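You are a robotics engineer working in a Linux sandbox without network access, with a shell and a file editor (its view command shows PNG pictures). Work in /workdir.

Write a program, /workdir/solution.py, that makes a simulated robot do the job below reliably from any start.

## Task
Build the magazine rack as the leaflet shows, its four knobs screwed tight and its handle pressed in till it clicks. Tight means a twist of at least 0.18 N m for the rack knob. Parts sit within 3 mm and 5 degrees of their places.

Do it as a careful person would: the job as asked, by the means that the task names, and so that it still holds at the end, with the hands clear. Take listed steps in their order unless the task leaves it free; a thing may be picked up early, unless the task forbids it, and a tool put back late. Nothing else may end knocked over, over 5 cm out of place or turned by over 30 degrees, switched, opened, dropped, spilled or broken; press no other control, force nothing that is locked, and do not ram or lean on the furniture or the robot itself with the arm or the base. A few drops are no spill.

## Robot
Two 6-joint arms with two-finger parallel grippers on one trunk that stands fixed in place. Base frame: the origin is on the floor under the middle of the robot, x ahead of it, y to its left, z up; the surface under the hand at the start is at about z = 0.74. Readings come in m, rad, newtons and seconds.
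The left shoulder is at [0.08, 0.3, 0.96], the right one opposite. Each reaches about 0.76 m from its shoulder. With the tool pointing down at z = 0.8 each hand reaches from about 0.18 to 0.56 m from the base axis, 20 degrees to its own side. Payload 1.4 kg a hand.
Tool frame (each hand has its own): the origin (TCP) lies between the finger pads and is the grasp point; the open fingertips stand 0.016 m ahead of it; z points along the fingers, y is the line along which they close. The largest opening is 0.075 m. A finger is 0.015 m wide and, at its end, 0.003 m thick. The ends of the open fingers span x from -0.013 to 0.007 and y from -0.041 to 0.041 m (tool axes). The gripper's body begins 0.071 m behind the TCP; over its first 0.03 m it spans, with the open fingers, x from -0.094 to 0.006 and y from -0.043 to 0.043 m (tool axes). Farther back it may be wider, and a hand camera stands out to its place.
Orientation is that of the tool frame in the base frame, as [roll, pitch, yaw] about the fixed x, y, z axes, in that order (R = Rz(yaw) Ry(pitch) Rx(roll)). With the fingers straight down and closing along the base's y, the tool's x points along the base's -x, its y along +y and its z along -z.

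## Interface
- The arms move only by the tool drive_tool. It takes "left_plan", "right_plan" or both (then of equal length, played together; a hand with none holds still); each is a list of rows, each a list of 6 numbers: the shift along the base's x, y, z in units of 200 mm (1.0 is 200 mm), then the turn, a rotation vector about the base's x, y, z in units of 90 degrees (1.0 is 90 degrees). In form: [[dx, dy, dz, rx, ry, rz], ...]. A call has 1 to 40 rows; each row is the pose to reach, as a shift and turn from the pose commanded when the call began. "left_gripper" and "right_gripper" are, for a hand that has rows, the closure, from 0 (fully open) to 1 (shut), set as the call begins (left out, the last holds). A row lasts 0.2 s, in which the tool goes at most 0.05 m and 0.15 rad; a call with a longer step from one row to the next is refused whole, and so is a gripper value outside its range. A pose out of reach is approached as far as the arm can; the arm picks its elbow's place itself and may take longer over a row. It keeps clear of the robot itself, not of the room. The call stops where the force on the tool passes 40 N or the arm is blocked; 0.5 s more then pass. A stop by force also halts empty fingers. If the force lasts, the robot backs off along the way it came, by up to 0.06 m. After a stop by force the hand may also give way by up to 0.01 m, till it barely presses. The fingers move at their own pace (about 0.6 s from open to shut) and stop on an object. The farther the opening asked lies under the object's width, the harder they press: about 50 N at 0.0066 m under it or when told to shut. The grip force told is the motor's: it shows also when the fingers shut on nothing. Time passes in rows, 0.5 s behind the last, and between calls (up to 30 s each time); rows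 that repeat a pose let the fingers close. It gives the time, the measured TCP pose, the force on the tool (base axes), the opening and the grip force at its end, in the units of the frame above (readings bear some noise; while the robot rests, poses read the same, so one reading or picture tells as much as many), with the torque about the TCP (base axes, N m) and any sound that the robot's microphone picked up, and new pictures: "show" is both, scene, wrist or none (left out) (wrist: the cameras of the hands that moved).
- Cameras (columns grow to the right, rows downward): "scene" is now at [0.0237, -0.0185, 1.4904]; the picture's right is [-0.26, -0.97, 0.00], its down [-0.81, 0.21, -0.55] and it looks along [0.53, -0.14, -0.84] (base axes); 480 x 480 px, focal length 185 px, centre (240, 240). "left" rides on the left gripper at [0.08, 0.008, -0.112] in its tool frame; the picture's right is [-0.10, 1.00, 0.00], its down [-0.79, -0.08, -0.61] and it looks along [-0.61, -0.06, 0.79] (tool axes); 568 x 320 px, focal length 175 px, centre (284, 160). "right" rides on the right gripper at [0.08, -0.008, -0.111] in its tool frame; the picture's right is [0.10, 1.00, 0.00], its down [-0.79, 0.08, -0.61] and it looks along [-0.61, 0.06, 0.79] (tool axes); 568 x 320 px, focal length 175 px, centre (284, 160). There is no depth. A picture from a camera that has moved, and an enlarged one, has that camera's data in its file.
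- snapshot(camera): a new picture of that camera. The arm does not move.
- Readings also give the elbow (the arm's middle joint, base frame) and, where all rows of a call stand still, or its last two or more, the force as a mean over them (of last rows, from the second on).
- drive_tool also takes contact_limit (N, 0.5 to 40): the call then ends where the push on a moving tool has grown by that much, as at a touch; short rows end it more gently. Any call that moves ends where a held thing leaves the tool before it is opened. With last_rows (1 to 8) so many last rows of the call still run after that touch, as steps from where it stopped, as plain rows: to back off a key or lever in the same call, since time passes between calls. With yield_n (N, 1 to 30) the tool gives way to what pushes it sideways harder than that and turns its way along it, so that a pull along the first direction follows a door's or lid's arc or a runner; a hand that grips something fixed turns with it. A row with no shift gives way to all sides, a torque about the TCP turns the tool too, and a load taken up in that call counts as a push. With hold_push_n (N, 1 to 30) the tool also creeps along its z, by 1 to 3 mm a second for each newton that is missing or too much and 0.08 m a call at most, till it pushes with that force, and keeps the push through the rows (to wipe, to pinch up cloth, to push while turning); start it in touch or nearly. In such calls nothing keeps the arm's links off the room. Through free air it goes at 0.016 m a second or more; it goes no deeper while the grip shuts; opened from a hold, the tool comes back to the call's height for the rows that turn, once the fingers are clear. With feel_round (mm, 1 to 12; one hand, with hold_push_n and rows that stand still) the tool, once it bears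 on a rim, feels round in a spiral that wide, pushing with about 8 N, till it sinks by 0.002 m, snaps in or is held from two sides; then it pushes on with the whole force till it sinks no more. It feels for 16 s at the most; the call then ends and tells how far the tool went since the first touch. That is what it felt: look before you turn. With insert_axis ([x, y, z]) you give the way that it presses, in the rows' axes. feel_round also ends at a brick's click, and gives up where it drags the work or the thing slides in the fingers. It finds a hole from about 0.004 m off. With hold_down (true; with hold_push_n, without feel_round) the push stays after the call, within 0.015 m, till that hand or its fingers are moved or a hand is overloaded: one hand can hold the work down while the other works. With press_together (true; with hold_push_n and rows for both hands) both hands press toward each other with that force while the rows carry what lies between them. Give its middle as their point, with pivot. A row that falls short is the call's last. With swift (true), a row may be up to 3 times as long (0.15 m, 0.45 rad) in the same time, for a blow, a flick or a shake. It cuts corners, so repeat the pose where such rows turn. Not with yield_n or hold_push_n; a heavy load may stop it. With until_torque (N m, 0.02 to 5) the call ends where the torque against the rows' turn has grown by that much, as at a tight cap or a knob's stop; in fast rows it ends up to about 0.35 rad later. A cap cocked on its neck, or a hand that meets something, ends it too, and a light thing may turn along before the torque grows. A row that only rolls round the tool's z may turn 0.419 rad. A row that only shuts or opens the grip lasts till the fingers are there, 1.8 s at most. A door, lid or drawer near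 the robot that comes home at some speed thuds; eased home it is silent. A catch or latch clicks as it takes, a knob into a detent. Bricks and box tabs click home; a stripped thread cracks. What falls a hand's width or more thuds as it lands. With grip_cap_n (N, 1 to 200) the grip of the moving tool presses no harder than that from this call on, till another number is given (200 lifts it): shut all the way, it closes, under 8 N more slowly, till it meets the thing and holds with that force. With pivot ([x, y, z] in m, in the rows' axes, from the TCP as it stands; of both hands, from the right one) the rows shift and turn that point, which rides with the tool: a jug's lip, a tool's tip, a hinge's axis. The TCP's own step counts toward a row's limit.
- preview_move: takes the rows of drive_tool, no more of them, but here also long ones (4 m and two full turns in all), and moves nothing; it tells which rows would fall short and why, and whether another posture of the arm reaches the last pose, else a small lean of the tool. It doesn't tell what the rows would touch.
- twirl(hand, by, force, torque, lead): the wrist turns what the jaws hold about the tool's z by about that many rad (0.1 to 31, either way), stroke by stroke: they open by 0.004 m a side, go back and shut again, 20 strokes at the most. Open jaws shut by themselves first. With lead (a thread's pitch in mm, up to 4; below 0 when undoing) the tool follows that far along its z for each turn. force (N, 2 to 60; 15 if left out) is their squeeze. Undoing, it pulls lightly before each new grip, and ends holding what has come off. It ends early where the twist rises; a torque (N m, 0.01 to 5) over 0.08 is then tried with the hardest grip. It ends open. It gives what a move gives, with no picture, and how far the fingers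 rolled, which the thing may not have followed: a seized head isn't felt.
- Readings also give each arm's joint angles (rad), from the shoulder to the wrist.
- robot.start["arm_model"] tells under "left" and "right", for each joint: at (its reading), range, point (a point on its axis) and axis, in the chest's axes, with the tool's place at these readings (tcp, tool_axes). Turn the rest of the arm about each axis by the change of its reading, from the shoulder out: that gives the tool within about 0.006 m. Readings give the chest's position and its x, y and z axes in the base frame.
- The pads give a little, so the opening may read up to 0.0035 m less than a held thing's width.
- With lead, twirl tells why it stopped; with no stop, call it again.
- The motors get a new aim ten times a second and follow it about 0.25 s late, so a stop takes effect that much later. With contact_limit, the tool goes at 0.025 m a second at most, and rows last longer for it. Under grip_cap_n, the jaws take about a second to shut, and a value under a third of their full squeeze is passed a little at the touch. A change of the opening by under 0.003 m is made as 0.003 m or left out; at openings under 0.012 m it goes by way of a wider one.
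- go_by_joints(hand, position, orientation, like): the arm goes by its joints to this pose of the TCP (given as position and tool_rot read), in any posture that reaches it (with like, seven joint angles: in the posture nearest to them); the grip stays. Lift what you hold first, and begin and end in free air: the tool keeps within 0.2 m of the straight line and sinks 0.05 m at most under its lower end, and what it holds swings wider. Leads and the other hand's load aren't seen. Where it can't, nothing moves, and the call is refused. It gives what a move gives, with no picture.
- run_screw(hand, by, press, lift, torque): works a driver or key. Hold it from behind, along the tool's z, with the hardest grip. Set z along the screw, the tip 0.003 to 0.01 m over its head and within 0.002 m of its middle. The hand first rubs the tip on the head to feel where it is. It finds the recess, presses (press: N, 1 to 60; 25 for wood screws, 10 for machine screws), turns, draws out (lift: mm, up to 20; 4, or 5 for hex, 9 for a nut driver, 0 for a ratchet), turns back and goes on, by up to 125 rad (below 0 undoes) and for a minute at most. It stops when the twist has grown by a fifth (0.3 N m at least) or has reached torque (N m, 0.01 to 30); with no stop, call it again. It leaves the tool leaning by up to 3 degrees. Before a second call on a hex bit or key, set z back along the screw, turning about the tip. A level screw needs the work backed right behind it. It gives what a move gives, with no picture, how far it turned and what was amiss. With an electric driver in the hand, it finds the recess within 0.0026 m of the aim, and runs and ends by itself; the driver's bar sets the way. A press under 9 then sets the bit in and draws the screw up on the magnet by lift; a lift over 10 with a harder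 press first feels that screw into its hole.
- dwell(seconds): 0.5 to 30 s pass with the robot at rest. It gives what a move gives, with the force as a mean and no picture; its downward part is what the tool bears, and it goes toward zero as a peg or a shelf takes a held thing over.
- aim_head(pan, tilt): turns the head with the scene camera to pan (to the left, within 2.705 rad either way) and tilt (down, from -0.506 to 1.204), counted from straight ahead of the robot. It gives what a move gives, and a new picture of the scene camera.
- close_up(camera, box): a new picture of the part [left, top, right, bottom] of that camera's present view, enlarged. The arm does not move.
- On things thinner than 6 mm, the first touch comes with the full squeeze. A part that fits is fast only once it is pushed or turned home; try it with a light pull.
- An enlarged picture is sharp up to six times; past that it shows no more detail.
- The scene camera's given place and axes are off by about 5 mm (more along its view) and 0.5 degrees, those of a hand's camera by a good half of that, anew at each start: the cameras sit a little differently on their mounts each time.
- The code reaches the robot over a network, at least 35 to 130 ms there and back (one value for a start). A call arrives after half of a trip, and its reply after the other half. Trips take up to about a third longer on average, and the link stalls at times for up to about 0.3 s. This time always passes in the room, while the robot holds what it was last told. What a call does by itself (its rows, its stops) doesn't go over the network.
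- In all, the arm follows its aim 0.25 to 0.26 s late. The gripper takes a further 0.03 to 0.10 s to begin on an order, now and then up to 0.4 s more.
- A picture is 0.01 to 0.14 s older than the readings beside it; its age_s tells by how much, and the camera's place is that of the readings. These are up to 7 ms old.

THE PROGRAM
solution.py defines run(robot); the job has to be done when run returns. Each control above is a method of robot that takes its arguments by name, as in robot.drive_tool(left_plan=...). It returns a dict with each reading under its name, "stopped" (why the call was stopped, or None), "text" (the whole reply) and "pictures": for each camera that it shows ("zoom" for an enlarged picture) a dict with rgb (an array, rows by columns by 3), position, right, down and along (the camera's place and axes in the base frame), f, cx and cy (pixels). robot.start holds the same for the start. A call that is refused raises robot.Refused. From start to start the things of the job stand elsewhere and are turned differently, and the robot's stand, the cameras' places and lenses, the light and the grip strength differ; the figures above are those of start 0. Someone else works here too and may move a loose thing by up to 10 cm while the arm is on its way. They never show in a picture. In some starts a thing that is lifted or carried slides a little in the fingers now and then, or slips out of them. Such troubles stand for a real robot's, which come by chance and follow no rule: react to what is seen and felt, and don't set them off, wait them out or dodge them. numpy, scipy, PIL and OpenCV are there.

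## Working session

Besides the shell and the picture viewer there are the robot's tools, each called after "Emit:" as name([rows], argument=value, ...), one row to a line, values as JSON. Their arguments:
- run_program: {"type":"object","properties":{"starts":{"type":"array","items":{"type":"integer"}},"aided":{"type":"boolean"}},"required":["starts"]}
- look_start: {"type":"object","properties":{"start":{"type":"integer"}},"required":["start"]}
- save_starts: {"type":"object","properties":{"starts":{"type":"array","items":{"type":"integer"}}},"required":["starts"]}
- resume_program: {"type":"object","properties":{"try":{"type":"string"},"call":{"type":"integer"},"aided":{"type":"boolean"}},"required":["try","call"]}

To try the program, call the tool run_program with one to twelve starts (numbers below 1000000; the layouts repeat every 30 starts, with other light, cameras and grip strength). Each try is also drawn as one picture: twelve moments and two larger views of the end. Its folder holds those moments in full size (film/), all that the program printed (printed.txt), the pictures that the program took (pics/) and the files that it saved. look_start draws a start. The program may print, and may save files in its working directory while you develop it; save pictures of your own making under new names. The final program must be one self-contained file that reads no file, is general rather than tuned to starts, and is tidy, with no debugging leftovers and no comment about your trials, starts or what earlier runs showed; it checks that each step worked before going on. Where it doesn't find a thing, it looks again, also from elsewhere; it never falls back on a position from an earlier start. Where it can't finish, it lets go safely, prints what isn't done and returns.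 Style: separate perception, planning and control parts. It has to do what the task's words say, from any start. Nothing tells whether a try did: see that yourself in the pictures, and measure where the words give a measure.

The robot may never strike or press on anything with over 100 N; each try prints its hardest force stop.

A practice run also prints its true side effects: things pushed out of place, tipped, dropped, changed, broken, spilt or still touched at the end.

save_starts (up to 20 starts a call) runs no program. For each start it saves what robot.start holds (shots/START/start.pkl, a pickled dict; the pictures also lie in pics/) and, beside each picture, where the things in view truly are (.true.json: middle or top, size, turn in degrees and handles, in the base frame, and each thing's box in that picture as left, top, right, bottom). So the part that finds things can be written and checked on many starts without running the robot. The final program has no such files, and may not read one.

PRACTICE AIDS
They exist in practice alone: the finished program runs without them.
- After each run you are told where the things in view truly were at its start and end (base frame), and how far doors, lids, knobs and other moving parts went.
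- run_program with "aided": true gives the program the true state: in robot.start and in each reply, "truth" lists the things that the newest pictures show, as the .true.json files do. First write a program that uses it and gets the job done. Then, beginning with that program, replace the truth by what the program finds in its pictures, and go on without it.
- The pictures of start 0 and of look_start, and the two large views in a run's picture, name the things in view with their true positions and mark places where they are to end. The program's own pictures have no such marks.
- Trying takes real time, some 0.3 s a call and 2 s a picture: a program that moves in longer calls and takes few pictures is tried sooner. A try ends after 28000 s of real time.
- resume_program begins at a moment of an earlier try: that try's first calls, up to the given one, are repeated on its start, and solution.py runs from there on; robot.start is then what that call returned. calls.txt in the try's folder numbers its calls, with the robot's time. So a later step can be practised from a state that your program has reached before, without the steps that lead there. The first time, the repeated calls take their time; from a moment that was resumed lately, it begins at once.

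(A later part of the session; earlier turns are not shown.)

```bash
cd /workdir && cat src/p4_plan.py
```

```text
# =============================================================================
# PLANNING
# =============================================================================

JOINT_MARGIN = 0.09
FINGER_SOLIDS = finger_shape(1).solids
FINGER_CORNERS = np.vstack([solid.corners for solid in FINGER_SOLIDS])
HAND_CORNERS = np.array([corner for low, high in HAND_BLOCKS for corner in itertools.product(*zip(low, high))])


def gap_between(beads, others):
    low, high = beads[:, :3].min(0), beads[:, :3].max(0)
    others = others[box_distance(others[:, :3], low, high) < 0.1]
    return (cdist(beads[:, :3], others[:, :3]) - beads[:, 3:] - others[:, 3]).min(initial=0.05)


def fingertip_level(pose, opening):
    finger = FINGER_CORNERS + (0, opening / 2, 0)
    return apply(pose, [finger, finger * (1, -1, 1)])[..., 2].min()


def hand_gap(pose, opening, beads):
    """The least distance from a hand to the beads, up to 0.05 m."""
    local = apply(inverse(pose), beads[:, :3])
    near = box_distance(local, np.array([-0.1, -0.065, -0.2]), np.array([0.11, 0.065, 0.02])) < 0.05 + beads[:, 3]
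    local, radii = local[near], beads[near, 3]
    gaps = box_distance(local[:, None], HAND_BLOCKS[:, 0], HAND_BLOCKS[:, 1]).min(1)
    folded = np.c_[local[:, 0], abs(local[:, 1]) - opening / 2, local[:, 2], np.ones(len(local))]
    under = fingertip_level(pose, opening) - beads[near, 2]
    for solid in FINGER_SOLIDS:
        gaps = np.minimum(gaps, np.maximum((folded @ solid.planes.T).max(1), under))
    return (gaps - radii).min(initial=0.05)


def arm_gap(hand, pose, opening, beads, load=None):
    """The least distance from an arm, its hand and its load (beads in the tool frame) to the beads."""
    _, fore, link, _ = hand.kinematics.links(hand.kinematics.joints(pose))
    limbs = np.vstack([apply(fore, np.outer(np.linspace(0, Kinematics.FORE, 9), UP)),
                       apply(link, [(x, 0, z) for x in (0, -0.05) for z in (0.035, Kinematics.LINK)])])
    gap = min(hand_gap(pose, opening, beads), gap_between(np.c_[limbs, np.full(len(limbs), 0.04)], beads),
              apply(pose, HAND_CORNERS)[:, 2].min() - TABLE_Z)
    if load is not None:
        gap = min(gap, gap_between(np.c_[apply(pose, load[:, :3]), load[:, 3]], beads))
    return gap


def line(start, end, pitch=0.015):
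    """Poses along the straight way from one pose to another, without the first."""
    twist = difference(start, end)
    count = int(max(norm(twist[:3]), 0.2 * norm(twist[3:])) / pitch) + 1
    return [displaced(start, twist * (k + 1) / count) for k in range(count)]


def holding(hand, pose, height=0.0):
    """The tool pose that has a hand's load at some height over a pose."""
    return raised(pose, height) @ inverse(hand.load.local)


def in_reach(hand, *poses):
    return all(hand.margin(pose) > JOINT_MARGIN for pose in poses)


def leaned_into_reach(hand, pose):
    """The pose, leaning away from the shoulder no more than is needed to reach it, or None."""
    heading = hand.kinematics.heading_to(pose[:3, 3])
    for lean in np.arange(0, 66, 5) * DEG:
        leaning = displaced(pose, np.r_[0, 0, 0, lean * np.sin(heading), -lean * np.cos(heading), 0])
        if in_reach(hand, leaning):
            return leaning
    return None


def above(hand, pose, height):
    """A pose to come down from, or to rise to."""
    over = leaned_into_reach(hand, raised(pose, height))
    return raised(pose, height) if over is None else over


def plan_route(world, hand, goal):
    """Poses that lead a hand to the goal round or over the things, with its load by choice well over the table."""
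    kinematics, start, beads = hand.kinematics, hand.tool.pose, world.obstacles(hand)
    load = None if hand.load is None else hand.load.beads(hand.load.local)
    ends = np.array([kinematics.joints(start), kinematics.joints(goal)])
    lows = np.vstack([(0, 0, FINGERTIP)] + ([] if load is None else [load[:, :3]]))

    def gap(pose):
        return min(arm_gap(hand, pose, hand.opening, beads, load), apply(pose, lows)[:, 2].min() - TABLE_Z)

    stops = []
    for end in (start, goal):
        inward = unit((kinematics.foot - end[:3, 3]) * (1, 1, 0))
        stops += [shift(*(inward * back + UP * up)) @ end for back in (0, 0.06, 0.14)
                  for up in (0, 0.03, 0.07, 0.12, 0.17, 0.23, 0.3) if back + up > 0 and end[2, 3] + up < 1.22]
    stops = [leaned_into_reach(hand, stop) for stop in stops]
    nodes = np.vstack([ends] + [kinematics.joints(stop) for stop in stops if stop is not None and gap(stop) > 0])
    weights = np.array([0.45, 0.45, 0.35, 0.25, 0.2, 0.15])
    end_gaps, end_places = np.array([gap(start), gap(goal)]), np.array([start[:3, 3], goal[:3, 3]])

    def leg(a, b):
        count = int(norm((nodes[b] - nodes[a]) * weights) / 0.015) + 1
        return [kinematics.links(joints)[3] for joints in np.linspace(nodes[a], nodes[b], count + 1)[1:]]

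    def toll(poses):
        """The price of passing close to things; near the ends the hand may be as close as it is there."""
        total = 0.0
        for pose in poses:
            away = norm((end_places - pose[:3, 3]) * (1, 1, 0.2))
            room, allowed = gap(pose), (end_gaps - 3 * MM + 0.1 * away).min()
            if room < min(4 * MM, allowed):
                return np.inf
            total += 2 * max(0.03 - room, 0) + 500 * max(min(10 * MM, allowed) - room, 0)
            total += 0 if load is None else 0.3 * max(0.08 - world.inset(pose[:3, 3]), 0)
        return total

    costs = cdist(nodes * weights, nodes * weights) + 0.02
    checked = np.zeros(costs.shape, bool)
    while True:
        distances, before = dijkstra(costs, indices=0, return_predecessors=True)
        if np.isinf(distances[1]):
            raise Trouble(f"the {hand.side} hand has no clear way")
        chain = [1]
        while chain[0] != 0:
            chain.insert(0, before[chain[0]])
        pairs = list(zip(chain, chain[1:]))
        if all(checked[pair] for pair in pairs):
            return [pose for pair in pairs for pose in leg(*pair)][:-1] + [goal]
        for a, b in pairs:
            if not checked[a, b]:
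                costs[a, b] = costs[b, a] = costs[a, b] + toll(leg(a, b))
                checked[a, b] = checked[b, a] = True


def rest_pose(hand):
    """Drawn back and turned aside, out of the scene camera's view of the table."""
    heading = hand.outward * 55 * DEG
    return tool_pose(hand.kinematics.foot + (0.25 * np.cos(heading), 0.25 * np.sin(heading), 0.08), heading, 20 * DEG)


def overhead_gap(pose, opening, beads):
    """The least distance from a hand to the beads as it goes straight up from a pose."""
    high = beads[beads[:, 2] > pose[2, 3]]
    return hand_gap(pose, opening, np.vstack([high - (0, 0, drop, 0) for drop in np.arange(0.03, 0.2, 0.03)]))


def merit(hand, pose, opening, beads, rise, caution=1.0):
    """How good a pose is to come down to from some height: minus infinity if it is out of reach or blocked."""
    margin = min(hand.margin(pose), hand.margin(raised(pose, rise))) if pose[2, 2] < 0.2 else 0
    if margin < caution * JOINT_MARGIN:
        return -np.inf
    gap = min(arm_gap(hand, raised(pose, height), opening, beads) for height in (0, rise / 2, rise))
    if gap < caution * 3 * MM or overhead_gap(raised(pose, rise), opening, beads) < caution * 5 * MM:
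        return -np.inf
    wrist = abs(hand.kinematics.joints(pose)[4:]).sum()
    failures = sum(span(difference(pose, other)) < 0.15 for other in hand.tried)
    return min(gap, 18 * MM) / (6 * MM) + min(margin, 0.22) / 0.1 - 0.3 * wrist - 0.5 * failures ** 2


def best_of(options, complaint):
    """The first choice among those options that can be carried out at all."""
    options = [option for option in options if option[0] > -np.inf]
    if not options:
        raise NoPlan(complaint)
    return first_choice(options)


def plan_lookout(hand, target, aside, beads):
    """A pose above all things from which a hand's camera sees a place from the side and, by choice, from beyond."""
    options = []
    for beyond, skew, roll in itertools.product(np.arange(0.12, -0.2, -0.06), (0, 20, 35), range(-30, 61, 15)):
        eye = np.array([target[0] + beyond, target[1] + hand.outward * aside, TABLE_Z + 0.33])
        sight = unit(target - eye)
        pointing = tool_pose(eye, np.arctan2(sight[1], sight[0]), np.arccos(-sight[2]))
        past_fingers = turn(x=-hand.outward * skew * DEG) @ turn(y=(14 + skew / 2) * DEG)
        pose = pointing @ turn(z=hand.outward * roll * DEG) @ past_fingers @ shift(*-hand.camera.local[:3, 3])
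        options.append((merit(hand, pose, hand.opening, beads, 0) + 20 * beyond - abs(roll) / 60, pose))
    return best_of(options, f"the {hand.side} hand has no place to look from")[0]


# ---- The base

def base_gap(world, pose, beads):
    """The room round the base at a pose, on the table and beside the beads."""
    beside = (distance_beside(beads[:, :3], pose, BASE_SIZE) - beads[:, 3]).min()
    return min(beside, 4 * (4 * MM + world.inset(footprint(pose, BASE_SIZE)).min()))


def plan_base_way(world):
    """Poses that slide the base to where both hands can work over it from straight above."""
    beads = world.obstacles(but=world.things(world.base) + world.knobs)
    beads = beads[beads[:, 2] < TABLE_Z + 0.05]
    feet = [hand.kinematics.foot[:2] for hand in world.hands.values()]
    places = [(x, y, yaw * DEG) for x in np.arange(0.33, 0.5, 0.006) for y in np.arange(-0.12, 0.121, 0.008)
              for yaw in range(78, 103, 4)]

    def cost(x, y, yaw):
        pose = on_table(x, y, yaw)
        gap = base_gap(world, pose, beads)
        stretch = cdist(apply(pose, [(*post, 0) for post in POSTS])[:, :2], feet).min(1).max()
        flaws = ((x - 0.33) / 0.05, y / 0.05, (yaw - np.pi / 2) / (8 * DEG),
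                 max(stretch - 0.43, 0) / 0.02, max(0.035 - gap, 0) / 0.012)
        return np.square(flaws).sum() + 1000 * max(0.01 - gap, 0)

    goal = np.array(min(places, key=lambda place: cost(*place)))
    start = np.r_[world.base.place[:2], yaw_of(world.base.pose)]
    goal[2] = start[2] + wrap(goal[2] - start[2], np.pi)

    def way(via):
        stops = [on_table(*place) for place in (start, via, goal)]
        return line(stops[0], stops[1], 0.012) + line(stops[1], stops[2], 0.012)

    def way_cost(poses):
        return 0.1 * len(poses) + sum((max(0.02 - base_gap(world, pose, beads), 0) / 0.01) ** 2 for pose in poses)

    vias = [(x, (start[1] + goal[1]) / 2 + aside, yaw) for x in np.linspace(start[0], goal[0], 5)
            for aside in np.arange(-0.06, 0.061, 0.015) for yaw in np.linspace(start[2], goal[2], 5)]
    return min(map(way, vias), key=way_cost)


POST_GRIP_HEIGHT, POST_OPENING, POST_RISE = 0.118, 0.040, 0.07


def post_holds(world, hand, post, way):
    """A hand's holds on a post: for each its merit, how many poses of the way it can go, and its pose on the base."""
    base, options = world.base, [(-np.inf, 0, None)]
    place = apply(base.pose, (*post, POST_GRIP_HEIGHT))
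    around, own = world.obstacles(but=world.things(base)), np.vstack([body.beads() for body in world.things(base)])
    beads = np.vstack([around, own[norm(own[:, :2] - place[:2]) > 0.012]])
    for tilt, aside in itertools.product(range(15, 60, 10), range(-75, 76, 15)):
        pose = tool_pose(place, hand.kinematics.heading_to(place) + aside * DEG, tilt * DEG)
        worth, hold = merit(hand, pose, POST_OPENING, beads, 0.02), inverse(base.pose) @ pose
        if worth > -np.inf:
            path = (step @ hold for step in way)
            free = (in_reach(hand, step) and hand_gap(step, POST_OPENING, around) > 8 * MM for step in path)
            options.append((worth - tilt / 40, len(list(itertools.takewhile(bool, free))), hold))
    return options


def plan_drag(world, way):
    """A hold for each hand on a post, one at either end of the base, and how many poses of the way they can go."""
    hands, plans = (world.hands["left"], world.hands["right"]), []
    options = {(hand, post): post_holds(world, hand, post, way) for hand in hands for post in POSTS}
    for left, right in itertools.product(POSTS, POSTS):
        both = [options[key] for key in zip(hands, (left, right))]
        count = min(max(far for _, far, _ in holds) for holds in both)
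        first, last = (apply(pose, (*left, 0)) - apply(pose, (*right, 0)) for pose in (world.base.pose, way[-1]))
        if left[0] != right[0] and count and first[1] > -0.03 and last[1] > 0:
            lasting = [[(worth, worth, hold) for worth, far, hold in holds if far >= count] for holds in both]
            worths, holds = zip(*map(first_choice, lasting))
            plans.append((10 * count + sum(worths), dict(zip(hands, holds)), count))
    return best_of(plans, "the posts of the base are out of reach")


# ---- Taking and placing the parts

def knob_hold(tilt):
    """The fingers' lowest corner stays just over the knob's foot, and close to its axis."""
    height = 4 * MM + FINGERTIP * np.cos(tilt) + FINGER_EDGE * np.sin(tilt)
    return tool_pose((-0.009 * np.sin(tilt), 0, height), 0, tilt)


@dataclass
class Handling:
    """How a kind of part is gripped and fitted."""

    width: float  # between the pads
    opening: float  # of the fingers as they come and go
    rise: float  # frees it from its holder or seat
    likes: list  # the motions that leave it the same
    holds: list  # tool poses in its frame, each after its cost
    pegs: list  # its points that have to meet their holes or studs
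    depth: float  # how high over its seat they meet them
    play: float  # how far aside they may be and still go in
    pushes: tuple  # the heights over its seat that it is pushed toward, one after the other
    home: float  # under this height over its seat it has gone in

    def opening_with(self, caution):
        return self.width + caution * (self.opening - self.width)


TILTS = np.arange(0, 56, 5) * DEG
STEEP_TILTS = np.array([55, 62, 70, 80, 90]) * DEG  # for parts that have fallen over
END_FOR_END = shift(z=SPINDLE_LENGTH) @ turn(x=np.pi)
HANDLING = {
    SPINDLE: Handling(
        width=SPINDLE_WIDTH, opening=0.028, rise=0.05, likes=spins(24) + [END_FOR_END @ spin for spin in spins(24)],
        holds=[(4 * abs(tilt - 10 * DEG) + 80 * abs(height - 0.112), tool_pose(UP * height, 0, tilt))
               for tilt in (*TILTS[2:10], *STEEP_TILTS, *-STEEP_TILTS) for height in (0.112, 0.128, 0.088)],
        pegs=[(0, 0, 0)], depth=BASE_SIZE[2] - HOLE_FLOOR, play=2.2 * MM,
        pushes=(-3 * MM, -7 * MM), home=3 * MM),
    RAIL: Handling(
        width=RAIL_SIZE[1], opening=0.04, rise=0.05, likes=spins(2),
        holds=[(3 * tilt + 60 * abs(x), tool_pose((x, 0, 0.019), 0, tilt))
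               for tilt in TILTS for x in np.arange(-0.09, 0.1, 0.03)],
        pegs=[(x, 0, 0) for x in (-POST_X, POST_X)], depth=STUD_TOP - POST_TOP, play=1.3 * MM,
        pushes=(23.5 * MM, -4 * MM, -9 * MM), home=2 * MM),
    KNOB: Handling(
        width=KNOB_SIZE[0] + MM, opening=0.042, rise=0.04, likes=spins(24),
        holds=[(4 * tilt, knob_hold(tilt)) for tilt in TILTS],
        pegs=[(0, 0, 0)], depth=STUD_TOP - RAIL_TOP, play=1.3 * MM,
        pushes=(1.5 * MM,), home=7.3 * MM),
    HANDLE: Handling(
        width=GRIP_WIDTH, opening=0.045, rise=0.06, likes=spins(2),
        holds=[(3 * tilt + 60 * abs(x) + 8 * abs(roll), shift(x, 0, GRIP_HEIGHT) @ turn(x=roll) @ turn(y=np.pi - tilt))
               for tilt in TILTS for x in (0, -0.035) for roll in np.arange(-90, 91, 15) * DEG],
        pegs=[(x, 0, 0) for x in (-LEG_X, LEG_X)], depth=BASE_SIZE[2] - HOLE_FLOOR, play=2.2 * MM,
        pushes=(8 * MM, -3 * MM, -7 * MM), home=4 * MM),
}
BEST_MERIT = 5.2
LEAST_CAUTION = 0.4
FIRST_STROKE = 8  # of a knob's like turns


def grips(hand, part):
    """Whether the opening of shut fingers is that of a part; their pads give a little."""
    width = HANDLING[part.shape].width
    askew = abs(part.pose[:3, 2] @ hand.tool.pose[:3, 1]) > 0.3
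    return (min(part.shape.size[2], width) if askew else width) - 4 * MM < hand.opening < width + 2 * MM


def peg_offsets(part, pose):
    pegs = HANDLING[part.shape].pegs
    return apply(part.pose, pegs) - apply(pose, pegs)


def best_take(hand, shape, pose, hold, beads, caution=1.0):
    """The merit and the tool pose to take a part with a hold, the fingertips staying over what it rests on."""
    handling = HANDLING[shape]
    opening = handling.opening_with(caution)
    levels = apply(pose, shape.corners)[:, 2]
    floor = levels.min() + min(3.1 * MM, 0.16 * np.ptp(levels))
    options = [(-np.inf, None)]
    for take in (pose @ like @ hold for like in handling.likes):
        if take[2, 2] < -0.4 and abs(take[2, 1]) < 0.45:
            take = raised(take, max(floor - fingertip_level(take, opening), 0))
            options.append((merit(hand, take, opening, beads, handling.rise, caution), take))
    return max(options, key=lambda option: option[0])


def best_leave(hand, shape, grip, seats, beads, stroke, caution=1.0):
    """The merit and the pose for a held part at one of the seats, the first ones by choice, with room for a stroke."""
    handling, options = HANDLING[shape], [(-np.inf, None)]
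    rise = handling.depth + 0.015 if stroke else handling.rise
    for rank, seat in enumerate(seats):
        poses = [seat @ like for like in handling.likes]
        merits = [merit(hand, pose @ grip, handling.opening, beads, rise, caution) for pose in poses]
        merits = np.min([np.roll(merits, k) for k in range(stroke + 1)], 0)
        options.append((merits.max() - 0.3 * rank, poses[merits.argmax()]))
    return max(options, key=lambda option: option[0])


def plan_fetch(world, parts, seats, stroke=0, caution=1.0):
    """The hand, the part, the tool pose and the opening to take it with, such that it can go on to one of the seats."""
    options = [(-np.inf,)]
    for part, hand in itertools.product(parts if seats else [], world.hands.values()):
        beads, handling = world.obstacles(but=[part]), HANDLING[part.shape]
        for cost, hold in sorted(handling.holds, key=lambda option: option[0]):
            cost += 8 * norm(part.place - seats[0][:3, 3])
            if 2 * BEST_MERIT - cost < max(option[0] for option in options):
                break
            worth, take = best_take(hand, part.shape, part.pose, hold, beads, caution)
            if worth > -np.inf:
                worth += best_leave(hand, part.shape, inverse(part.pose) @ take, seats, beads, stroke, caution)[0]
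                options.append((worth - cost, hand, part, take, handling.opening_with(caution)))
    if caution > LEAST_CAUTION and max(option[0] for option in options) == -np.inf:
        return plan_fetch(world, parts, seats, stroke, LEAST_CAUTION)
    return best_of(options, f"no {parts[0].name} can be brought to its place" if parts else "a part is missing")


def plan_leave(world, hand, seats, stroke=0):
    """The pose in which a hand can best put its load on one of the seats."""
    load, beads = hand.load, world.obstacles(but=[hand.load])
    option = best_leave(hand, load.shape, inverse(load.local), seats, beads, stroke, LEAST_CAUTION / 2)
    return best_of([option], f"the {load.name} cannot be brought to its place")[0]


# ---- Knobs and rails that have fallen

BY_THE_TIPS = shift(z=5 * MM - FINGERTIP)


def toppled(part):
    return lean_of(part.pose) > 45 * DEG


def cramped(world, part):
    """Whether neither hand can take a part with any of its usual holds."""
    beads = world.obstacles(but=[part])
    return all(best_take(hand, part.shape, part.pose, hold, beads, LEAST_CAUTION)[0] == -np.inf
               for _, hold in HANDLING[part.shape].holds for hand in world.hands.values())


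def room_round(world, part, motion, beads):
    """How freely a part would lie after a motion; tall things count from farther off."""
    place, moved = apply(motion, part.middle), part.beads(motion @ part.pose)
    tall = beads[beads[:, 2] > TABLE_Z + 0.05, :2]
    room = min(gap_between(moved, beads), world.inset(moved[:, :3]).min() - 0.03)
    return room + 0.2 * min(norm(tall - place[:2]).min(), 0.16)


def roomy_motions(world, part, beads, reach):
    """Some level motions that bring a part to places with room round them, at about some reach from an arm."""
    feet, middle = [hand.kinematics.foot[:2] for hand in world.hands.values()], part.middle

    def flaw(motion):
        place = apply(motion, middle)
        stretch = cdist([place[:2]], feet).min() - reach
        return 0.05 * norm(place - middle) + 1.5 * stretch ** 2 - room_round(world, part, motion, beads)

    steps = np.arange(-0.3, 0.31, 0.05)
    places = [(*(middle[:2] + step), TABLE_Z + Mark.LEVEL) for step in itertools.product(steps, steps)]
    return sorted((shift(*place) @ spin @ shift(*-middle) for place in places for spin in spins(8)), key=flaw)[:48]


def layings(hand, part, take, motions, beads):
    """The options to take a part with a tool pose and, after one of the motions, to put it on the table."""
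    handling, opening = HANDLING[part.shape], HANDLING[part.shape].opening_with(0.7)
    worth = merit(hand, take, opening, beads, handling.rise, LEAST_CAUTION)
    for motion in motions if worth > -np.inf else []:
        motion = raised(motion, TABLE_Z - apply(motion @ part.pose, part.shape.corners)[:, 2].min())
        put, room = motion @ take, gap_between(part.beads(motion @ part.pose), beads)
        later = min(merit(hand, put @ shift(z=-back), handling.opening, beads, handling.rise) for back in (0, 0.025))
        if later > -np.inf and room > 0.012:
            stretch = norm((put[:3, 3] - hand.kinematics.foot)[:2])
            yield worth + later + 40 * room - 20 * max(stretch - 0.4, 0), hand, take, opening, put


def rightings(world, part, beads):
    """The options to put a part down so far turned that it drops on its next face."""
    middle = part.middle
    motions = [motion for reach in (0.34, 0.55) for motion in roomy_motions(world, part, beads, reach)]
    if lean_of(part.pose) < 135 * DEG:
        axes = [unit(np.cross(part.pose[:3, 2], UP))]
    else:
        axes = [(part.pose @ spin)[:3, 0] for spin in spins(6 if part.shape is KNOB else 2)]
    headings = (-np.pi / 2, np.pi / 2) if part.shape is KNOB else (0, np.pi)
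    for axis, angle in itertools.product(axes, np.array([62, 75, 90]) * DEG):
        turned = [motion @ shift(*middle) @ turn(*axis * angle) @ shift(*-middle) for motion in motions]
        for hand, heading, tilt in itertools.product(world.hands.values(), headings, np.arange(-40, 51, 10) * DEG):
            take = tool_pose(middle, np.arctan2(axis[1], axis[0]) + heading, tilt) @ BY_THE_TIPS
            yield from ((worth + 10 * angle, *rest) for worth, *rest in layings(hand, part, take, turned, beads))


def freeings(world, part, beads):
    """The options to take a part in whatever way there is room for and to put it down as it lies, the best first."""
    opening, rise = HANDLING[part.shape].opening_with(0.7), HANDLING[part.shape].rise
    motions, options = roomy_motions(world, part, beads, 0.34), []
    ends, count = ((0,), 24) if part.shape is KNOB else ((0, -0.07, 0.07, -POST_X, POST_X), 2)
    for hand, x, roll in itertools.product(world.hands.values(), ends, np.arange(-20, 21, 10) * DEG):
        place = part.middle + x * part.pose[:3, 0]
        takes = [tool_pose(place, yaw_of(part.pose), 0) @ spin @ turn(x=roll) @ BY_THE_TIPS @ turn(y=-tilt)
                 for spin in spins(count) for tilt in np.arange(-40, 51, 10) * DEG]
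        takes = [raised(take, place[2] - 9 * MM - fingertip_level(take, opening)) for take in takes]
        take = max(takes, key=lambda pose: merit(hand, pose, opening, beads, rise, LEAST_CAUTION))
        cost = 20 * abs(x) + 6 * abs(roll)
        options += [(worth - cost, *rest) for worth, *rest in layings(hand, part, take, motions, beads)]
    return sorted(options, key=lambda option: -option[0])


def plan_relaying(world, part):
    """The hand, its pose and opening to take a part, and its pose to put it down turned up or with room for that."""
    beads = world.obstacles(but=[part])
    options = list(rightings(world, part, beads)) if toppled(part) else []
    if options:
        return first_choice(options)
    for _, hand, take, opening, put in freeings(world, part, beads)[:40]:
        laid = Body(part.name, part.shape, put @ inverse(take) @ part.pose)
        if not toppled(laid) or any(rightings(world, laid, beads)):
            return hand, take, opening, put
    raise NoPlan(f"a {part.name} lies where it cannot be taken as it should")


def plan_nudge(world, knob):
    """The hand and the two poses between which its shut fingers, passing off centre, wedge a knob toward the open."""
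    beads, options = world.obstacles(but=[knob]), []
    for heading, side in itertools.product(spins(48), (-1, 1)):
        room = room_round(world, knob, shift(*apply(heading, (0.03, side * 0.015, 0))), beads)
        behind = tool_pose(knob.middle - apply(heading, (0.027, side * 5 * MM, 0)), yaw_of(heading), 0)
        for roll, tilt, spin in itertools.product((-30, -20, 0, 20, 30), (0, 25), spins(2)):
            start = behind @ turn(x=roll * DEG) @ turn(y=-tilt * DEG) @ spin @ BY_THE_TIPS
            end = shift(*0.06 * heading[:3, 0]) @ start
            for hand in world.hands.values() if hand_gap(start, 0, knob.beads()) > 2 * MM else []:
                worth = min(merit(hand, pose, 0, beads, HANDLING[KNOB].rise, LEAST_CAUTION) for pose in (start, end))
                options.append((worth + 1000 * room, hand, start, end))
    return best_of(options, "a knob lies where no finger gets at it")


# ---- The knobs

def finished_beads(world, pose, but=()):
    """The obstacles as they will be once the rack stands at a pose."""
    rack = [(BASE, np.eye(4))] + [(shape, seat) for shape in (RAIL, KNOB) for seat in SEATS[shape]]
    return np.vstack([world.obstacles(but=[world.base, *world.spindles, *world.rails, *but])]
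                     + [Body("part", shape, pose @ seat).beads() for shape, seat in rack])


def handy(world, pose, beads):
    """Whether some hand could take a knob that stands at a pose from nearly straight above."""
    return any(best_take(hand, KNOB, pose, hold, beads)[0] > 2
               for hand in world.hands.values() for _, hold in HANDLING[KNOB].holds[:4:3])


def distance_from_way(places, way):
    return np.min([distance_beside(places, pose, BASE_SIZE) for pose in way], 0)


def in_the_way(world, knob, way):
    now = distance_from_way(knob.place, [world.base.pose])
    return distance_from_way(knob.place, way) < min(0.026, now - MM)


def free_spots(world, knob, way):
    """Poses on the table, beside the base's way, where a knob can wait for its turn; the best first."""
    now, later = world.obstacles(but=[knob]), finished_beads(world, way[-1], [knob])
    spots = np.array([(x, y, TABLE_Z) for x in np.arange(0.25, 0.6, 0.015) for y in np.arange(-0.6, 0.6, 0.015)])
    low = now[now[:, 2] < TABLE_Z + 0.05]
    beside = (cdist(spots[:, :2], low[:, :2]) - low[:, 3]).min(1)
    room = np.min([beside, distance_from_way(spots, way), world.inset(spots)], 0)
    safety, options = 60 * np.minimum(room, 0.055) + 8 * np.minimum(world.inset(spots), 0.11), []
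    for hand in world.hands.values():
        foot = hand.kinematics.foot
        crowd = sum(other.place[1] * foot[1] > 0 and not in_the_way(world, other, way)
                    for other in world.waiting(KNOB) if other is not knob)
        appeal = safety - norm(spots - knob.place) - 70 * (norm((spots - foot)[:, :2]) - 0.33) ** 2
        appeal[(room < 0.032) | (spots[:, 1] * foot[1] < 0)] = -np.inf
        for _ in range(6):
            k = appeal.argmax()
            if appeal[k] > -np.inf and handy(world, shift(*spots[k]), later):
                options.append((appeal[k] - 2 * (crowd >= 2), shift(*spots[k])))
            appeal[norm(spots - spots[k]) < 0.035] = -np.inf
    return [spot for _, spot in sorted(options, key=lambda option: -option[0])]


def plan_strokes(world, knob):
    """The hand to turn a knob on its stud, and its poses in the knob's frame along one clockwise stroke."""
    handling, options = HANDLING[KNOB], []
    beads = world.obstacles(but=[knob, world.base, *world.spindles, *world.rails])
    for hand, (cost, hold) in itertools.product(world.hands.values(), handling.holds[:8]):
        ahead = hand.kinematics.heading_to(knob.place) - yaw_of(knob.pose)
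        poses = [shift(z=2 * MM) @ turn(z=ahead + angle) @ hold for angle in np.linspace(88, -88, 11) * DEG]
        merits = [merit(hand, knob.pose @ pose, handling.opening, beads, 0.01) for pose in poses]
        for free, stroke in itertools.groupby(zip(merits, poses), key=lambda option: option[0] > -np.inf):
            merits, stroke = zip(*stroke)
            if free and len(stroke) > 3:
                options.append((len(stroke) + 0.5 * min(merits) - cost, hand, stroke))
    return best_of(options, "a knob cannot be turned")


def sweep_of(stroke):
    return -wrap(yaw_of(stroke[-1] @ inverse(stroke[0])))


# ---- The handle

ASTRIDE = 0.013


def plan_press(world):
    """The hand to press the handle down, and its pose with the fingertips astride the grip."""
    beads, options = world.obstacles(but=[world.handle]), []
    top = UP * (GRIP_HEIGHT + np.sqrt(GRIP_WIDTH ** 2 - ASTRIDE ** 2) / 2)
    for hand, like, tilt in itertools.product(world.hands.values(), spins(2), np.arange(-15, 46, 5) * DEG):
        back = FINGERTIP + FINGER_EDGE * abs(np.tan(tilt))
        pose = world.handle.pose @ like @ tool_pose(top, 0, tilt) @ shift(z=-back)
        lever = norm((apply(pose, Kinematics.WRIST) - apply(world.handle.pose, top))[:2])
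        options.append((merit(hand, pose, ASTRIDE, beads, 0.03) - 30 * lever, hand, pose))
    return best_of(options, "the top of the handle is out of reach")
```

```bash
cd /workdir && diff -r src bak/11 && echo same; tail -5 solution.py; ls runs | tail -3
```

```text
same
    LOG('real time', {k: (len(v), round(sum(v))) for k, v in _TIMES.items()}, 'cpu', round(_time.process_time()), 'sim', _ROBOT.clock)

RESUME='/workdir/runs/032_start120/state_770.pkl'
def main(b):
    b.build(); b.eyes.view(b.eyes.scene); CHECK(b)
033_start163
033_start166
033_start168
```

Emit:
resume_program(try="032_start120", call=770, aided=true)

```text
start 120: the program ran to its end; ended at 2183 s after 460 calls; force stops 0; side effects: none; picture: runs/034_start120/film.png
truly, at the start (base frame, m): magazine rack base middle [0.455, -0.1, 0.823], turned -90.0 degrees; spindle middle [0.506, 0.286, 0.817], turned -128.0 degrees; spindle middle [0.476, 0.248, 0.817], turned -128.0 degrees; spindle middle [0.447, 0.211, 0.817], turned -128.0 degrees; spindle middle [0.417, 0.173, 0.817], turned -128.0 degrees; spindle middle [0.553, 0.249, 0.817], turned -128.0 degrees; spindle middle [0.523, 0.211, 0.817], turned -128.0 degrees; spindle middle [0.494, 0.173, 0.817], turned -128.0 degrees; spindle middle [0.464, 0.136, 0.817], turned -128.0 degrees; rack rail middle [0.422, -0.305, 0.75], turned 1.0 degrees; rack rail middle [0.471, -0.379, 0.75], turned 0.0 degrees; rack knob middle [0.304, 0.178, 0.751], turned 12.0 degrees; rack knob middle [0.298, 0.074, 0.751], turned 49.0 degrees; rack knob middle [0.309, -0.1, 0.751], turned 73.0 degrees; rack knob middle [0.619, -0.15, 0.751], turned -166.0 degrees; rack handle middle [0.509, -0.458, 0.861], turned -8.0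 degrees
truly, at the end (base frame, m): magazine rack base middle [0.339, -0.056, 0.823], turned -90.0 degrees; spindle middle [0.282, -0.138, 0.818], turned 135.0 degrees; spindle middle [0.282, -0.084, 0.818], turned -164.0 degrees; spindle middle [0.397, 0.025, 0.818], turned -120.0 degrees; spindle middle [0.398, -0.083, 0.818], turned -105.0 degrees; spindle middle [0.281, 0.024, 0.818], turned 165.0 degrees; spindle middle [0.281, -0.03, 0.818], turned -60.0 degrees; spindle middle [0.397, -0.029, 0.818], turned -60.0 degrees; spindle middle [0.398, -0.137, 0.818], turned -165.0 degrees; rack rail middle [0.397, -0.056, 0.887], turned 90.0 degrees; rack rail middle [0.282, -0.057, 0.887], turned 90.0 degrees; rack knob middle [0.282, -0.192, 0.914], turned -108.0 degrees; rack knob middle [0.397, 0.079, 0.914], turned 42.0 degrees; rack knob middle [0.431, -0.076, 0.751], turned 46.0 degrees; rack knob middle [0.398, -0.191, 0.914], turned 150.0 degrees; rack handle middle [0.509, -0.458, 0.861], turned -8.0 degrees
#926 Trouble while trying to screw a knob tight: no knob can be brought to its place.
#1081 Trouble while trying to screw a knob tight: no knob can be brought to its place.
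#1229 Trouble while trying to screw a knob tight: no knob can be brought to its place.
#1229 Not done: screw a knob tight
#1229 Not done: press in the handle
#1229 Not done: check the rack
```

```bash
cd /workdir && grep -v attempt runs/034_start120/log.txt | head -70 | cut -c1-200; cat v.py | head -30
```

```text
#771 1007s   L 24r [-196.1  419.7   76.1  -10.1  -21.1  158.6] p[ 202.3  499.4 1041.1] F[0.9 2.4 2.2] T[0.01, -0.03, -0.02] w42.1 g0  
#772 1008s  {'right_gripper': 1.0} R 1r [0. 0. 0. 0. 0. 0.] p[ 502.5 -348.5 1023.7] F[-3.7  1.3 -2.4] T[0.02, -0.01, 0.0] w0.0 g35  
#773 1012s   R 14r [ -72.6  145.7 -225.3   -6.6   37.    16.6] p[ 429.6 -201.4  799.8] F[2.9 1.5 0. ] T[0.06, 0.04, 0.05] w0.0 g36  
   fits/775 0.3s [(261, 287), (180, 211)] right hand[ 0.2 -3.2 -1.6  0.7  0.2 -0.2](0, 0) knob[0.1 0.1 0.  0.  0.  0. ](22, 33)~0.57
#776 1014s   R 4r [ -2.5   0.4 -34.5   0.6   0.9  -0.4] p[ 426.4 -203.1  765.3] F[-3.   0.2  1.3] T[-0.04, 0.04, -0.01] w0.0 g36  
   fits/778 0.3s [(265, 288), (153, 183)] right hand[-0.5 -0.7 -0.   0.2 -0.2 -0.3](0, 0) knob[ 0.1 -0.1  0.   0.   0.   0. ](22, 23)~0.84
#779 1016s   R 2r [ 0.7 -0.3 -5.1 -0.1 -0.  -0.2] p[ 427.1 -203.   760.7] F[-4.8 -0.4  1.6] T[-0.02, 0.03, 0.05] w0.0 g36  
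#780 1019s   R 15r [-0.5 59.2  0.  -0.3 -0.1 -0.1] p[ 425.9 -148.   761.7] F[-3.3 -3.   4.6] T[0.05, -0.1, 0.0] w0.0 g36  
#781 1021s   R 4r [-0.7 -2.5 40.9 -0.4  0.3  0. ] p[ 427.9 -146.2  799.6] F[-5.9 -0.9  0.2] T[0.03, -0.05, -0.01] w0.0 g36  
#782 1027s   R 24r [-217.6 -357.8  236.   -30.7   -4.3 -141.6] p[ 210.  -502.7 1037.2] F[ 1.3 -1.6  2.8] T[0.06, 0.04, 0.01] w0.0 g36  
#783 1028s   R 2r [ 0.  0.  0.  0. -0. -0.] p[ 209.9 -502.6 1037. ] F[-0.2 -0.4  0.8] T[0.04, -0.01, 0.03] w0.0 g36  
#786 1034s   L 24r [ 369.2 -491.6  -41.2   45.7  -13.  -148.4] p[570.7   8.9 999. ] F[-8.2  5.1 -3.5] T[0.01, 0.05, 0.08] w42.1 g0  
#787 1035s   L 1r [ 0.  0.  0.  0.  0. -0.] p[570.7   8.9 999.1] F[-6.   3.2 -1.5] T[0.02, 0.04, 0.01] w42.1 g0  
   fits/788 0.1s [(255, 278)] left hand[ 0.2 -1.4  0.2  0.3  0.2  0.3](0, 0)
#789 1041s   R 22r [371.4 235.7 -55.2 -31.2  -2.8 142.8] p[ 578.4 -268.6  981.4] F[-6.3 -0.7 -2.6] T[-0.05, 0.04, -0.03] w0.0 g36  
   fits/790 0.2s [(227, 281)] right hand[-0.7  0.9 -0.8 -0.2 -0.2  0.1](0, 0)
   fits/795 0.2s [(13, 14), (16, 24), (12, 23)] site[-1.6 -0.2 -1.7  0.   0.  -0.2](41, 61)
   fits/795b 0.2s [(13, 14), (16, 24), (13, 23)] site[ -1.6  -0.3 -21.7   0.    0.   -0.2](42, 61)
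   fits/795bb 0.2s [(12, 13), (16, 24), (12, 23)] site[ -1.6  -0.2 -41.7   0.    0.   -0.2](40, 60)
   fits/795bbb 0.1s [(15, 15), (18, 24), (17, 24)] site[ 0.1 -0.2  0.5  0.  -0.   4.8](50, 63) left hand[-0.7 -0.3  0.1  0.   0.   0. ](0, 0) right hand[-0.6 -0.1  0.6  0.   0.   0. ](0, 0)
   fits/795bbbb 0.1s [(13, 25), (18, 44), (15, 43)] site[ 0.  -0.6 -1.8  0.  -0.   1.3](46, 112) left hand[-0.9 -0.4 -0.3  0.   0.   0. ](0, 0) right hand[-0.9 -0.   0.2  0.   0.   0. ](0, 0)
   fits/795bbbbb 0.1s [(12, 20), (15, 43), (14, 25)] site[ 0.1 -0.2 -0.1  0.   0.  -1.2](41, 88) left hand[-0.1  0.2  0.1  0.   0.   0. ](0, 0) right hand[-1.4 -1.5  0.3  0.   0.   0. ](0, 0)
   fits/795bbbbbb 0.1s [(9, 25), (12, 43), (5, 24)] site[  1.6   0.3  -1.3   0.   -0.  -16.2](26, 92) left hand[-1.2  0.7 -0.1  0.   0.   0. ](0, 0) right hand[ 0.1  0.5 -0.3  0.   0.   0. ](0, 0)
   fits/795bbbbbbb 0.1s [(11, 18), (9, 37), (17, 25)] site[-0.2  0.3 -0.6  0.   0.   9.9](37, 80) left hand[ 0.1 -0.   0.1  0.   0.   0. ](0, 0) right hand[-1.7 -1.1  0.1  0.   0.   0. ](0, 0)
   fits/795bbbbbbbb 0.1s [(12, 26), (7, 44), (11, 24)] site[-0.4  1.4 -1.6  0.  -0.  -1.7](30, 94) left hand[-0.5 -0.5 -0.7  0.   0.   0. ](0, 0) right hand[-1.9 -1.7  0.3  0.   0.   0. ](0, 0)
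   fits/795bbbbbbbbb 0.1s [(13, 15), (9, 24), (8, 25)] site[ 0.5  0.3 -1.6  0.   0.   6.3](30, 64) left hand[-1.3 -0.3 -0.9  0.   0.   0. ](0, 0) right hand[-1.  -1.3  0.7  0.   0.   0. ](0, 0)
   fits/795bbbbbbbbbb 0.1s [(17, 22), (10, 39), (7, 24)] site[-0.1  0.4 -0.7  0.  -0.   2.8](34, 85) left hand[-1.7  1.4 -0.2  0.   0.   0. ](0, 0) right hand[-0.1 -0.4  0.3  0.   0.   0. ](0, 0)
   fits/795bbbbbbbbbbb 0.1s [(11, 13), (12, 24), (15, 25)] site[ 0.4  0.2 -1.8  0.  -0.  -3.6](38, 62) left hand[-1.3  0.7 -0.4  0.   0.   0. ](0, 0) right hand[-1.3 -1.3  0.2  0.   0.   0. ](0, 0)
   fits/795bbbbbbbbbbbb 0.1s [(18, 19), (6, 38), (5, 24)] site[  0.4   0.7  -1.5   0.   -0.  -12.8](29, 81) left hand[-1.   0.5 -0.2  0.   0.   0. ](0, 0) right hand[-0.4  0.1 -0.3  0.   0.   0. ](0, 
   fits/795bbbbbbbbbbbbb 0.1s [(12, 14), (9, 25), (8, 24)] site[  0.3   0.1  -0.4   0.   -0.  -10.2](29, 63) left hand[-1.1 -0.3 -0.9  0.   0.   0. ](0, 0) right hand[2.  1.1 0.3 0.  0.  0. ](0, 0)
   fits/795bbbbbbbbbbbbbb 0.1s [(11, 17), (8, 24), (7, 36)] site[ 0.7 -0.2 -0.1  0.   0.   4.4](26, 77) left hand[-2.3 -0.4 -1.5  0.   0.   0. ](0, 0) right hand[ 1.2 -1.   1.5  0.   0.   0. ](0, 0)
   fits/795bbbbbbbbbbbbbbb 0.1s [(12, 14), (18, 25), (12, 42)] site[ 0.5  0.4 -0.8  0.   0.   1.9](42, 81) left hand[-1.2  0.5  0.1  0.   0.   0. ](0, 0) right hand[-0.4  0.1 -0.2  0.   0.   0. ](0, 0
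   fits/795bbbbbbbbbbbbbbbb 0.1s [(9, 23), (15, 24), (10, 43)] site[ 0.9 -0.3  0.4  0.   0.  -0.3](34, 90) left hand[-3.1  0.7 -1.1  0.   0.   0. ](0, 0) right hand[ 0.9 -1.1  1.9  0.   0.   0. ](0, 0
   fits/795bbbbbbbbbbbbbbbbb 0.1s [(12, 15), (10, 25), (12, 43)] site[-0.1 -0.1  0.2  0.   0.  -1.6](34, 83) left hand[-0.9  0.9  0.1  0.   0.   0. ](0, 0) right hand[-0.5 -0.7  0.6  0.   0.   0. ](0,
   fits/795bbbbbbbbbbbbbbbbbb 0.1s [(12, 23), (6, 24), (12, 45)] site[ 0.3 -0.7  0.6  0.   0.   9.2](30, 92) left hand[ 0.4 -0.5 -0.3  0.   0.   0. ](0, 0) right hand[ 0.3 -0.1  0.5  0.   0.   0. ](0,
   fits/795bbbbbbbbbbbbbbbbbbb 0.1s [(9, 14), (11, 25), (20, 44)] site[ 0.1 -0.6 -1.5  0.  -0.  -1.4](40, 83) left hand[-1.2 -0.9 -1.4  0.   0.   0. ](0, 0) right hand[ 0.4 -0.   1.   0.   0.   0. ](0
   fits/795bbbbbbbbbbbbbbbbbbbb 0.1s [(5, 9), (6, 24), (9, 43)] site[-0.4 -0.3 -0.4  0.   0.  -2.8](20, 76) left hand[-0.8 -0.8 -1.1  0.   0.   0. ](0, 0) right hand[ 0.6 -0.4  0.9  0.   0.   0. ](0, 
   fits/795bbbbbbbbbbbbbbbbbbbbb 0.1s [(10, 15), (9, 20), (11, 43)] site[-1.1 -0.5 -1.5  0.   0.   0.1](30, 78) left hand[-0.9 -0.5 -0.8  0.   0.   0. ](0, 0) right hand[0.4 0.2 0.4 0.  0.  0. ](0, 0)
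   fits/795bbbbbbbbbbbbbbbbbbbbbb 0.1s [(9, 14), (14, 39), (7, 44)] site[ 0.1  0.8  0.3  0.   0.  -0. ](30, 97) left hand[-2.   0.6 -0.8  0.   0.   0. ](0, 0) right hand[ 0.8 -0.6  1.   0.   0.   0. ]
   fits/795bbbbbbbbbbbbbbbbbbbbbbb 0.1s [(15, 16), (11, 40), (10, 39)] site[ 0.3 -1.  -1.7  0.  -0.   3.8](36, 95) left hand[-1.3  0.7 -0.5  0.   0.   0. ](0, 0) right hand[ 0.2 -0.4  0.2  0.   0.   0
   fits/795bbbbbbbbbbbbbbbbbbbbbbbb 0.1s [(12, 17), (8, 44), (9, 43)] site[-0.  -2.7  0.4  0.  -0.   5. ](29, 104) left hand[0.6 0.5 0.8 0.  0.  0. ](0, 0) right hand[ 0.  -0.1  0.   0.   0.   0. ](0,
   fits/795bbbbbbbbbbbbbbbbbbbbbbbbb 0.1s [(11, 14), (8, 43), (8, 19)] site[  0.4  -1.2  -0.7   0.    0.  -10.3](27, 76) left hand[-0.2 -1.  -1.   0.   0.   0. ](0, 0) right hand[ 0.9 -0.   0.6  0.   
   fits/795bbbbbbbbbbbbbbbbbbbbbbbbbb 0.1s [(7, 9), (11, 45), (7, 40)] site[ 0.4 -1.  -0.2  0.  -0.   7.3](25, 94) left hand[-1.  -0.2 -0.8  0.   0.   0. ](0, 0) right hand[-0.1 -1.3  1.2  0.   0.   0
   fits/795bbbbbbbbbbbbbbbbbbbbbbbbbbb 0.1s [(8, 11), (22, 43), (10, 25)] site[ 1.2  0.2 -0.9  0.   0.   4.3](40, 79) left hand[-0.4  0.4  0.5  0.   0.   0. ](0, 0) right hand[-0.3  0.7 -0.9  0.   0. 
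   fits/795bbbbbbbbbbbbbbbbbbbbbbbbbbbb 0.1s [(11, 24), (14, 42), (5, 19)] site[ 1.1 -0.3 -1.1  0.   0.  -8.9](30, 85) left hand[-1.4  1.2  0.1  0.   0.   0. ](0, 0) right hand[-1.  -1.   0.2  0.   0.
   truth knob at [ 431. -123.  751.] err [-3.4  6.5 -0.2] yaw -85.3/2.0 tilt 0.0/0
#796 1051s   L 24r [-367.3  490.6   41.8  -46.3   12.5  148.5] p[ 205.   499.  1040.7] F[-0.6 -0.7 -1.5] T[0.04, -0.03, 0.0] w42.1 g0  
#797 1051s   L 1r [ 0.  0.  0.  0.  0. -0.] p[ 205.   499.  1040.7] F[ 0.4 -0.3 -1.3] T[0.04, 0.0, -0.03] w42.1 g0  
#798 1057s   R 23r [-369.7 -239.8   55.9   31.     2.3 -142.7] p[ 210.6 -507.6 1036.2] F[ 1.4 -1.2  1.7] T[0.05, -0.02, 0.03] w0.0 g36  
#799 1075s   R 24r [246.4 358.3 -33.8  10.  -20.2 146.7] p[ 457.4 -149.2 1003.9] F[-8.2 -0.6 -4.2] T[0.06, -0.03, 0.0] w0.0 g36  
#800 1077s   R 8r [ -24.8   -6.6 -205.   -11.1   25.1    0.6] p[ 432.7 -156.2  800.3] F[-0.5  0.4  1.8] T[0.02, 0.03, 0.02] w0.0 g36  
   fits/802 0.4s [(303, 336), (223, 278)] right hand[ 1.1 -3.6 -2.3  0.7 -0.1 -0.1](0, 0) knob[0. 0. 0. 0. 0. 0.](30, 39)~0.67
#803 1079s   R 2r [-4.5  2.1  0.3 -0.   0.9  0.4] p[ 428.6 -153.8  798.7] F[-3.9 -1.6  0.8] T[0.05, -0.03, 0.05] w0.0 g37  
#804 1080s   R 4r [ -0.2  -0.1 -33.9  -2.    4.7   0. ] p[ 428.1 -153.9  765.3] F[-6.2 -0.7  1.3] T[0.04, 0.0, -0.04] w0.0 g36  
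   fits/806 0.4s [(307, 336), (202, 246)] right hand[ 1.  -1.8 -1.2  0.4 -0.  -0. ](0, 0) knob[0.3 0.  0.  0.  0.  0. ](24, 24)~0.86
#807 1082s   R 2r [-0.3  0.2 -4.7 -0.1  0.2  0. ] p[ 427.7 -153.7  760.6] F[-9.3 -1.7  1.9] T[0.03, 0.03, 0.0] w0.0 g36  
#808 1085s   R 15r [-0.7 59.3 -0.5 -0.1 -0.2 -0. ] p[424.5 -99.6 762.7] F[-5.3 -4.7  4.6] T[0.02, -0.04, 0.0] w0.0 g36  
#809 1087s   R 4r [-0.   0.1 39.2  2.5 -4.3 -0. ] p[425.9 -96.5 796.3] F[ 6.4  2.1 -1. ] T[-0.05, -0.02, 0.01] w0.0 g36  
#810 1094s   R 24r [-215.4 -407.5  240.5  -38.6   -3.5 -140.2] p[ 211.1 -500.9 1039.9] F[-0.6 -1.   2.2] T[0.04, 0.03, 0.03] w0.0 g36  
#811 1094s   R 1r [ 0.  0.  0. -0. -0.  0.] p[ 211.1 -500.8 1039.8] F[ 0.5 -0.6  2.2] T[0.01, 0.0, 0.05] w0.0 g36  
#814 1101s   L 24r [ 364.6 -444.9  -39.9   46.2  -12.8 -148. ] p[ 568.    54.2 1000.7] F[-6.1  2.4 -2.1] T[-0.01, 0.0, 0.04] w42.1 g0  
   fits/815 0.1s [(254, 293)] left hand[-1.  -0.2 -0.3  0.1  0.   0.2](0, 0)
#816 1107s   R 22r [367.2 283.9 -57.7 -31.5  -3.  142.4] p[ 577.3 -219.1  982.4] F[-1.2  0.8  1.6] T[-0.04, 0.07, -0.04] w0.0 g36  
   fits/817 0.1s [(237, 276)] right hand[-1.5  0.5 -1.4 -0.1 -0.  -0.2](0, 0)
   fits/822 0.2s [(7, 9), (17, 24), (14, 23)] site[-1.6  2.1 -1.1  0.   0.  -0.5](38, 56)
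   fits/822b 0.2s [(7, 9), (17, 24), (14, 23)] site[ -1.6   2.1 -21.1   0.    0.   -0.6](38, 56)
   fits/822bb 0.2s [(7, 9), (17, 24), (13, 24)] site[ -1.6   2.2 -41.    0.    0.   -0.2](37, 57)
   fits/822bbb 0.1s [(9, 10), (17, 25), (17, 24)] site[-0.4 -0.8 -0.3  0.  -0.  -3.4](43, 59) left hand[ 0.3 -0.9 -0.3  0.   0.   0. ](0, 0) right hand[-0.5 -0.1  0.4  0.   0.   0. ](0, 0)
   fits/822bbbb 0.1s [(9, 21), (17, 44), (14, 43)] site[-0.2 -1.  -2.3  0.  -0.   2. ](40, 108) left hand[-0.5 -0.9 -0.6  0.   0.   0. ](0, 0) right hand[-0.6  0.1  0.1  0.   0.   0. ](0, 0)
   fits/822bbbbb 0.1s [(5, 8), (19, 44), (11, 25)] site[  1.1  -0.7  -0.2   0.   -0.  -17.3](35, 77) left hand[-1.  -0.1 -0.5  0.   0.   0. ](0, 0) right hand[-0.6 -1.7  1.1  0.   0.   0. ](0, 0)
"""v.py RUN N [scale] [panels]: restack a fit picture into pics/m.png"""
import cv2,sys,numpy as np
ims=[]
for n in sys.argv[2].split(','):
    a=cv2.imread(f'runs/{sys.argv[1]}/fits/{n}.jpg'); W=a.shape[1]; ns=next(k for k in range(5) if (W-720*k)%852==0)
    ps=[cv2.resize(a[:,720*k:720*k+720],(480,480),interpolation=cv2.INTER_AREA) for k in range(ns)]+[a[:480,x:x+852] for x in range(720*ns,W,852)]
    if len(sys.argv)>4: ps=[ps[int(c)] for c in sys.argv[4] if int(c)<len(ps)]
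    ims.append(np.hstack(ps))
W=max(i.shape[1] for i in ims); a=np.vstack([cv2.copyMakeBorder(i,0,0,0,W-i.shape[1],0) for i in ims]); s=float(sys.argv[3]) if len(sys.argv)>3 else .7
cv2.imwrite('pics/m.png',cv2.resize(a,None,fx=s,fy=s,interpolation=cv2.INTER_AREA))
```

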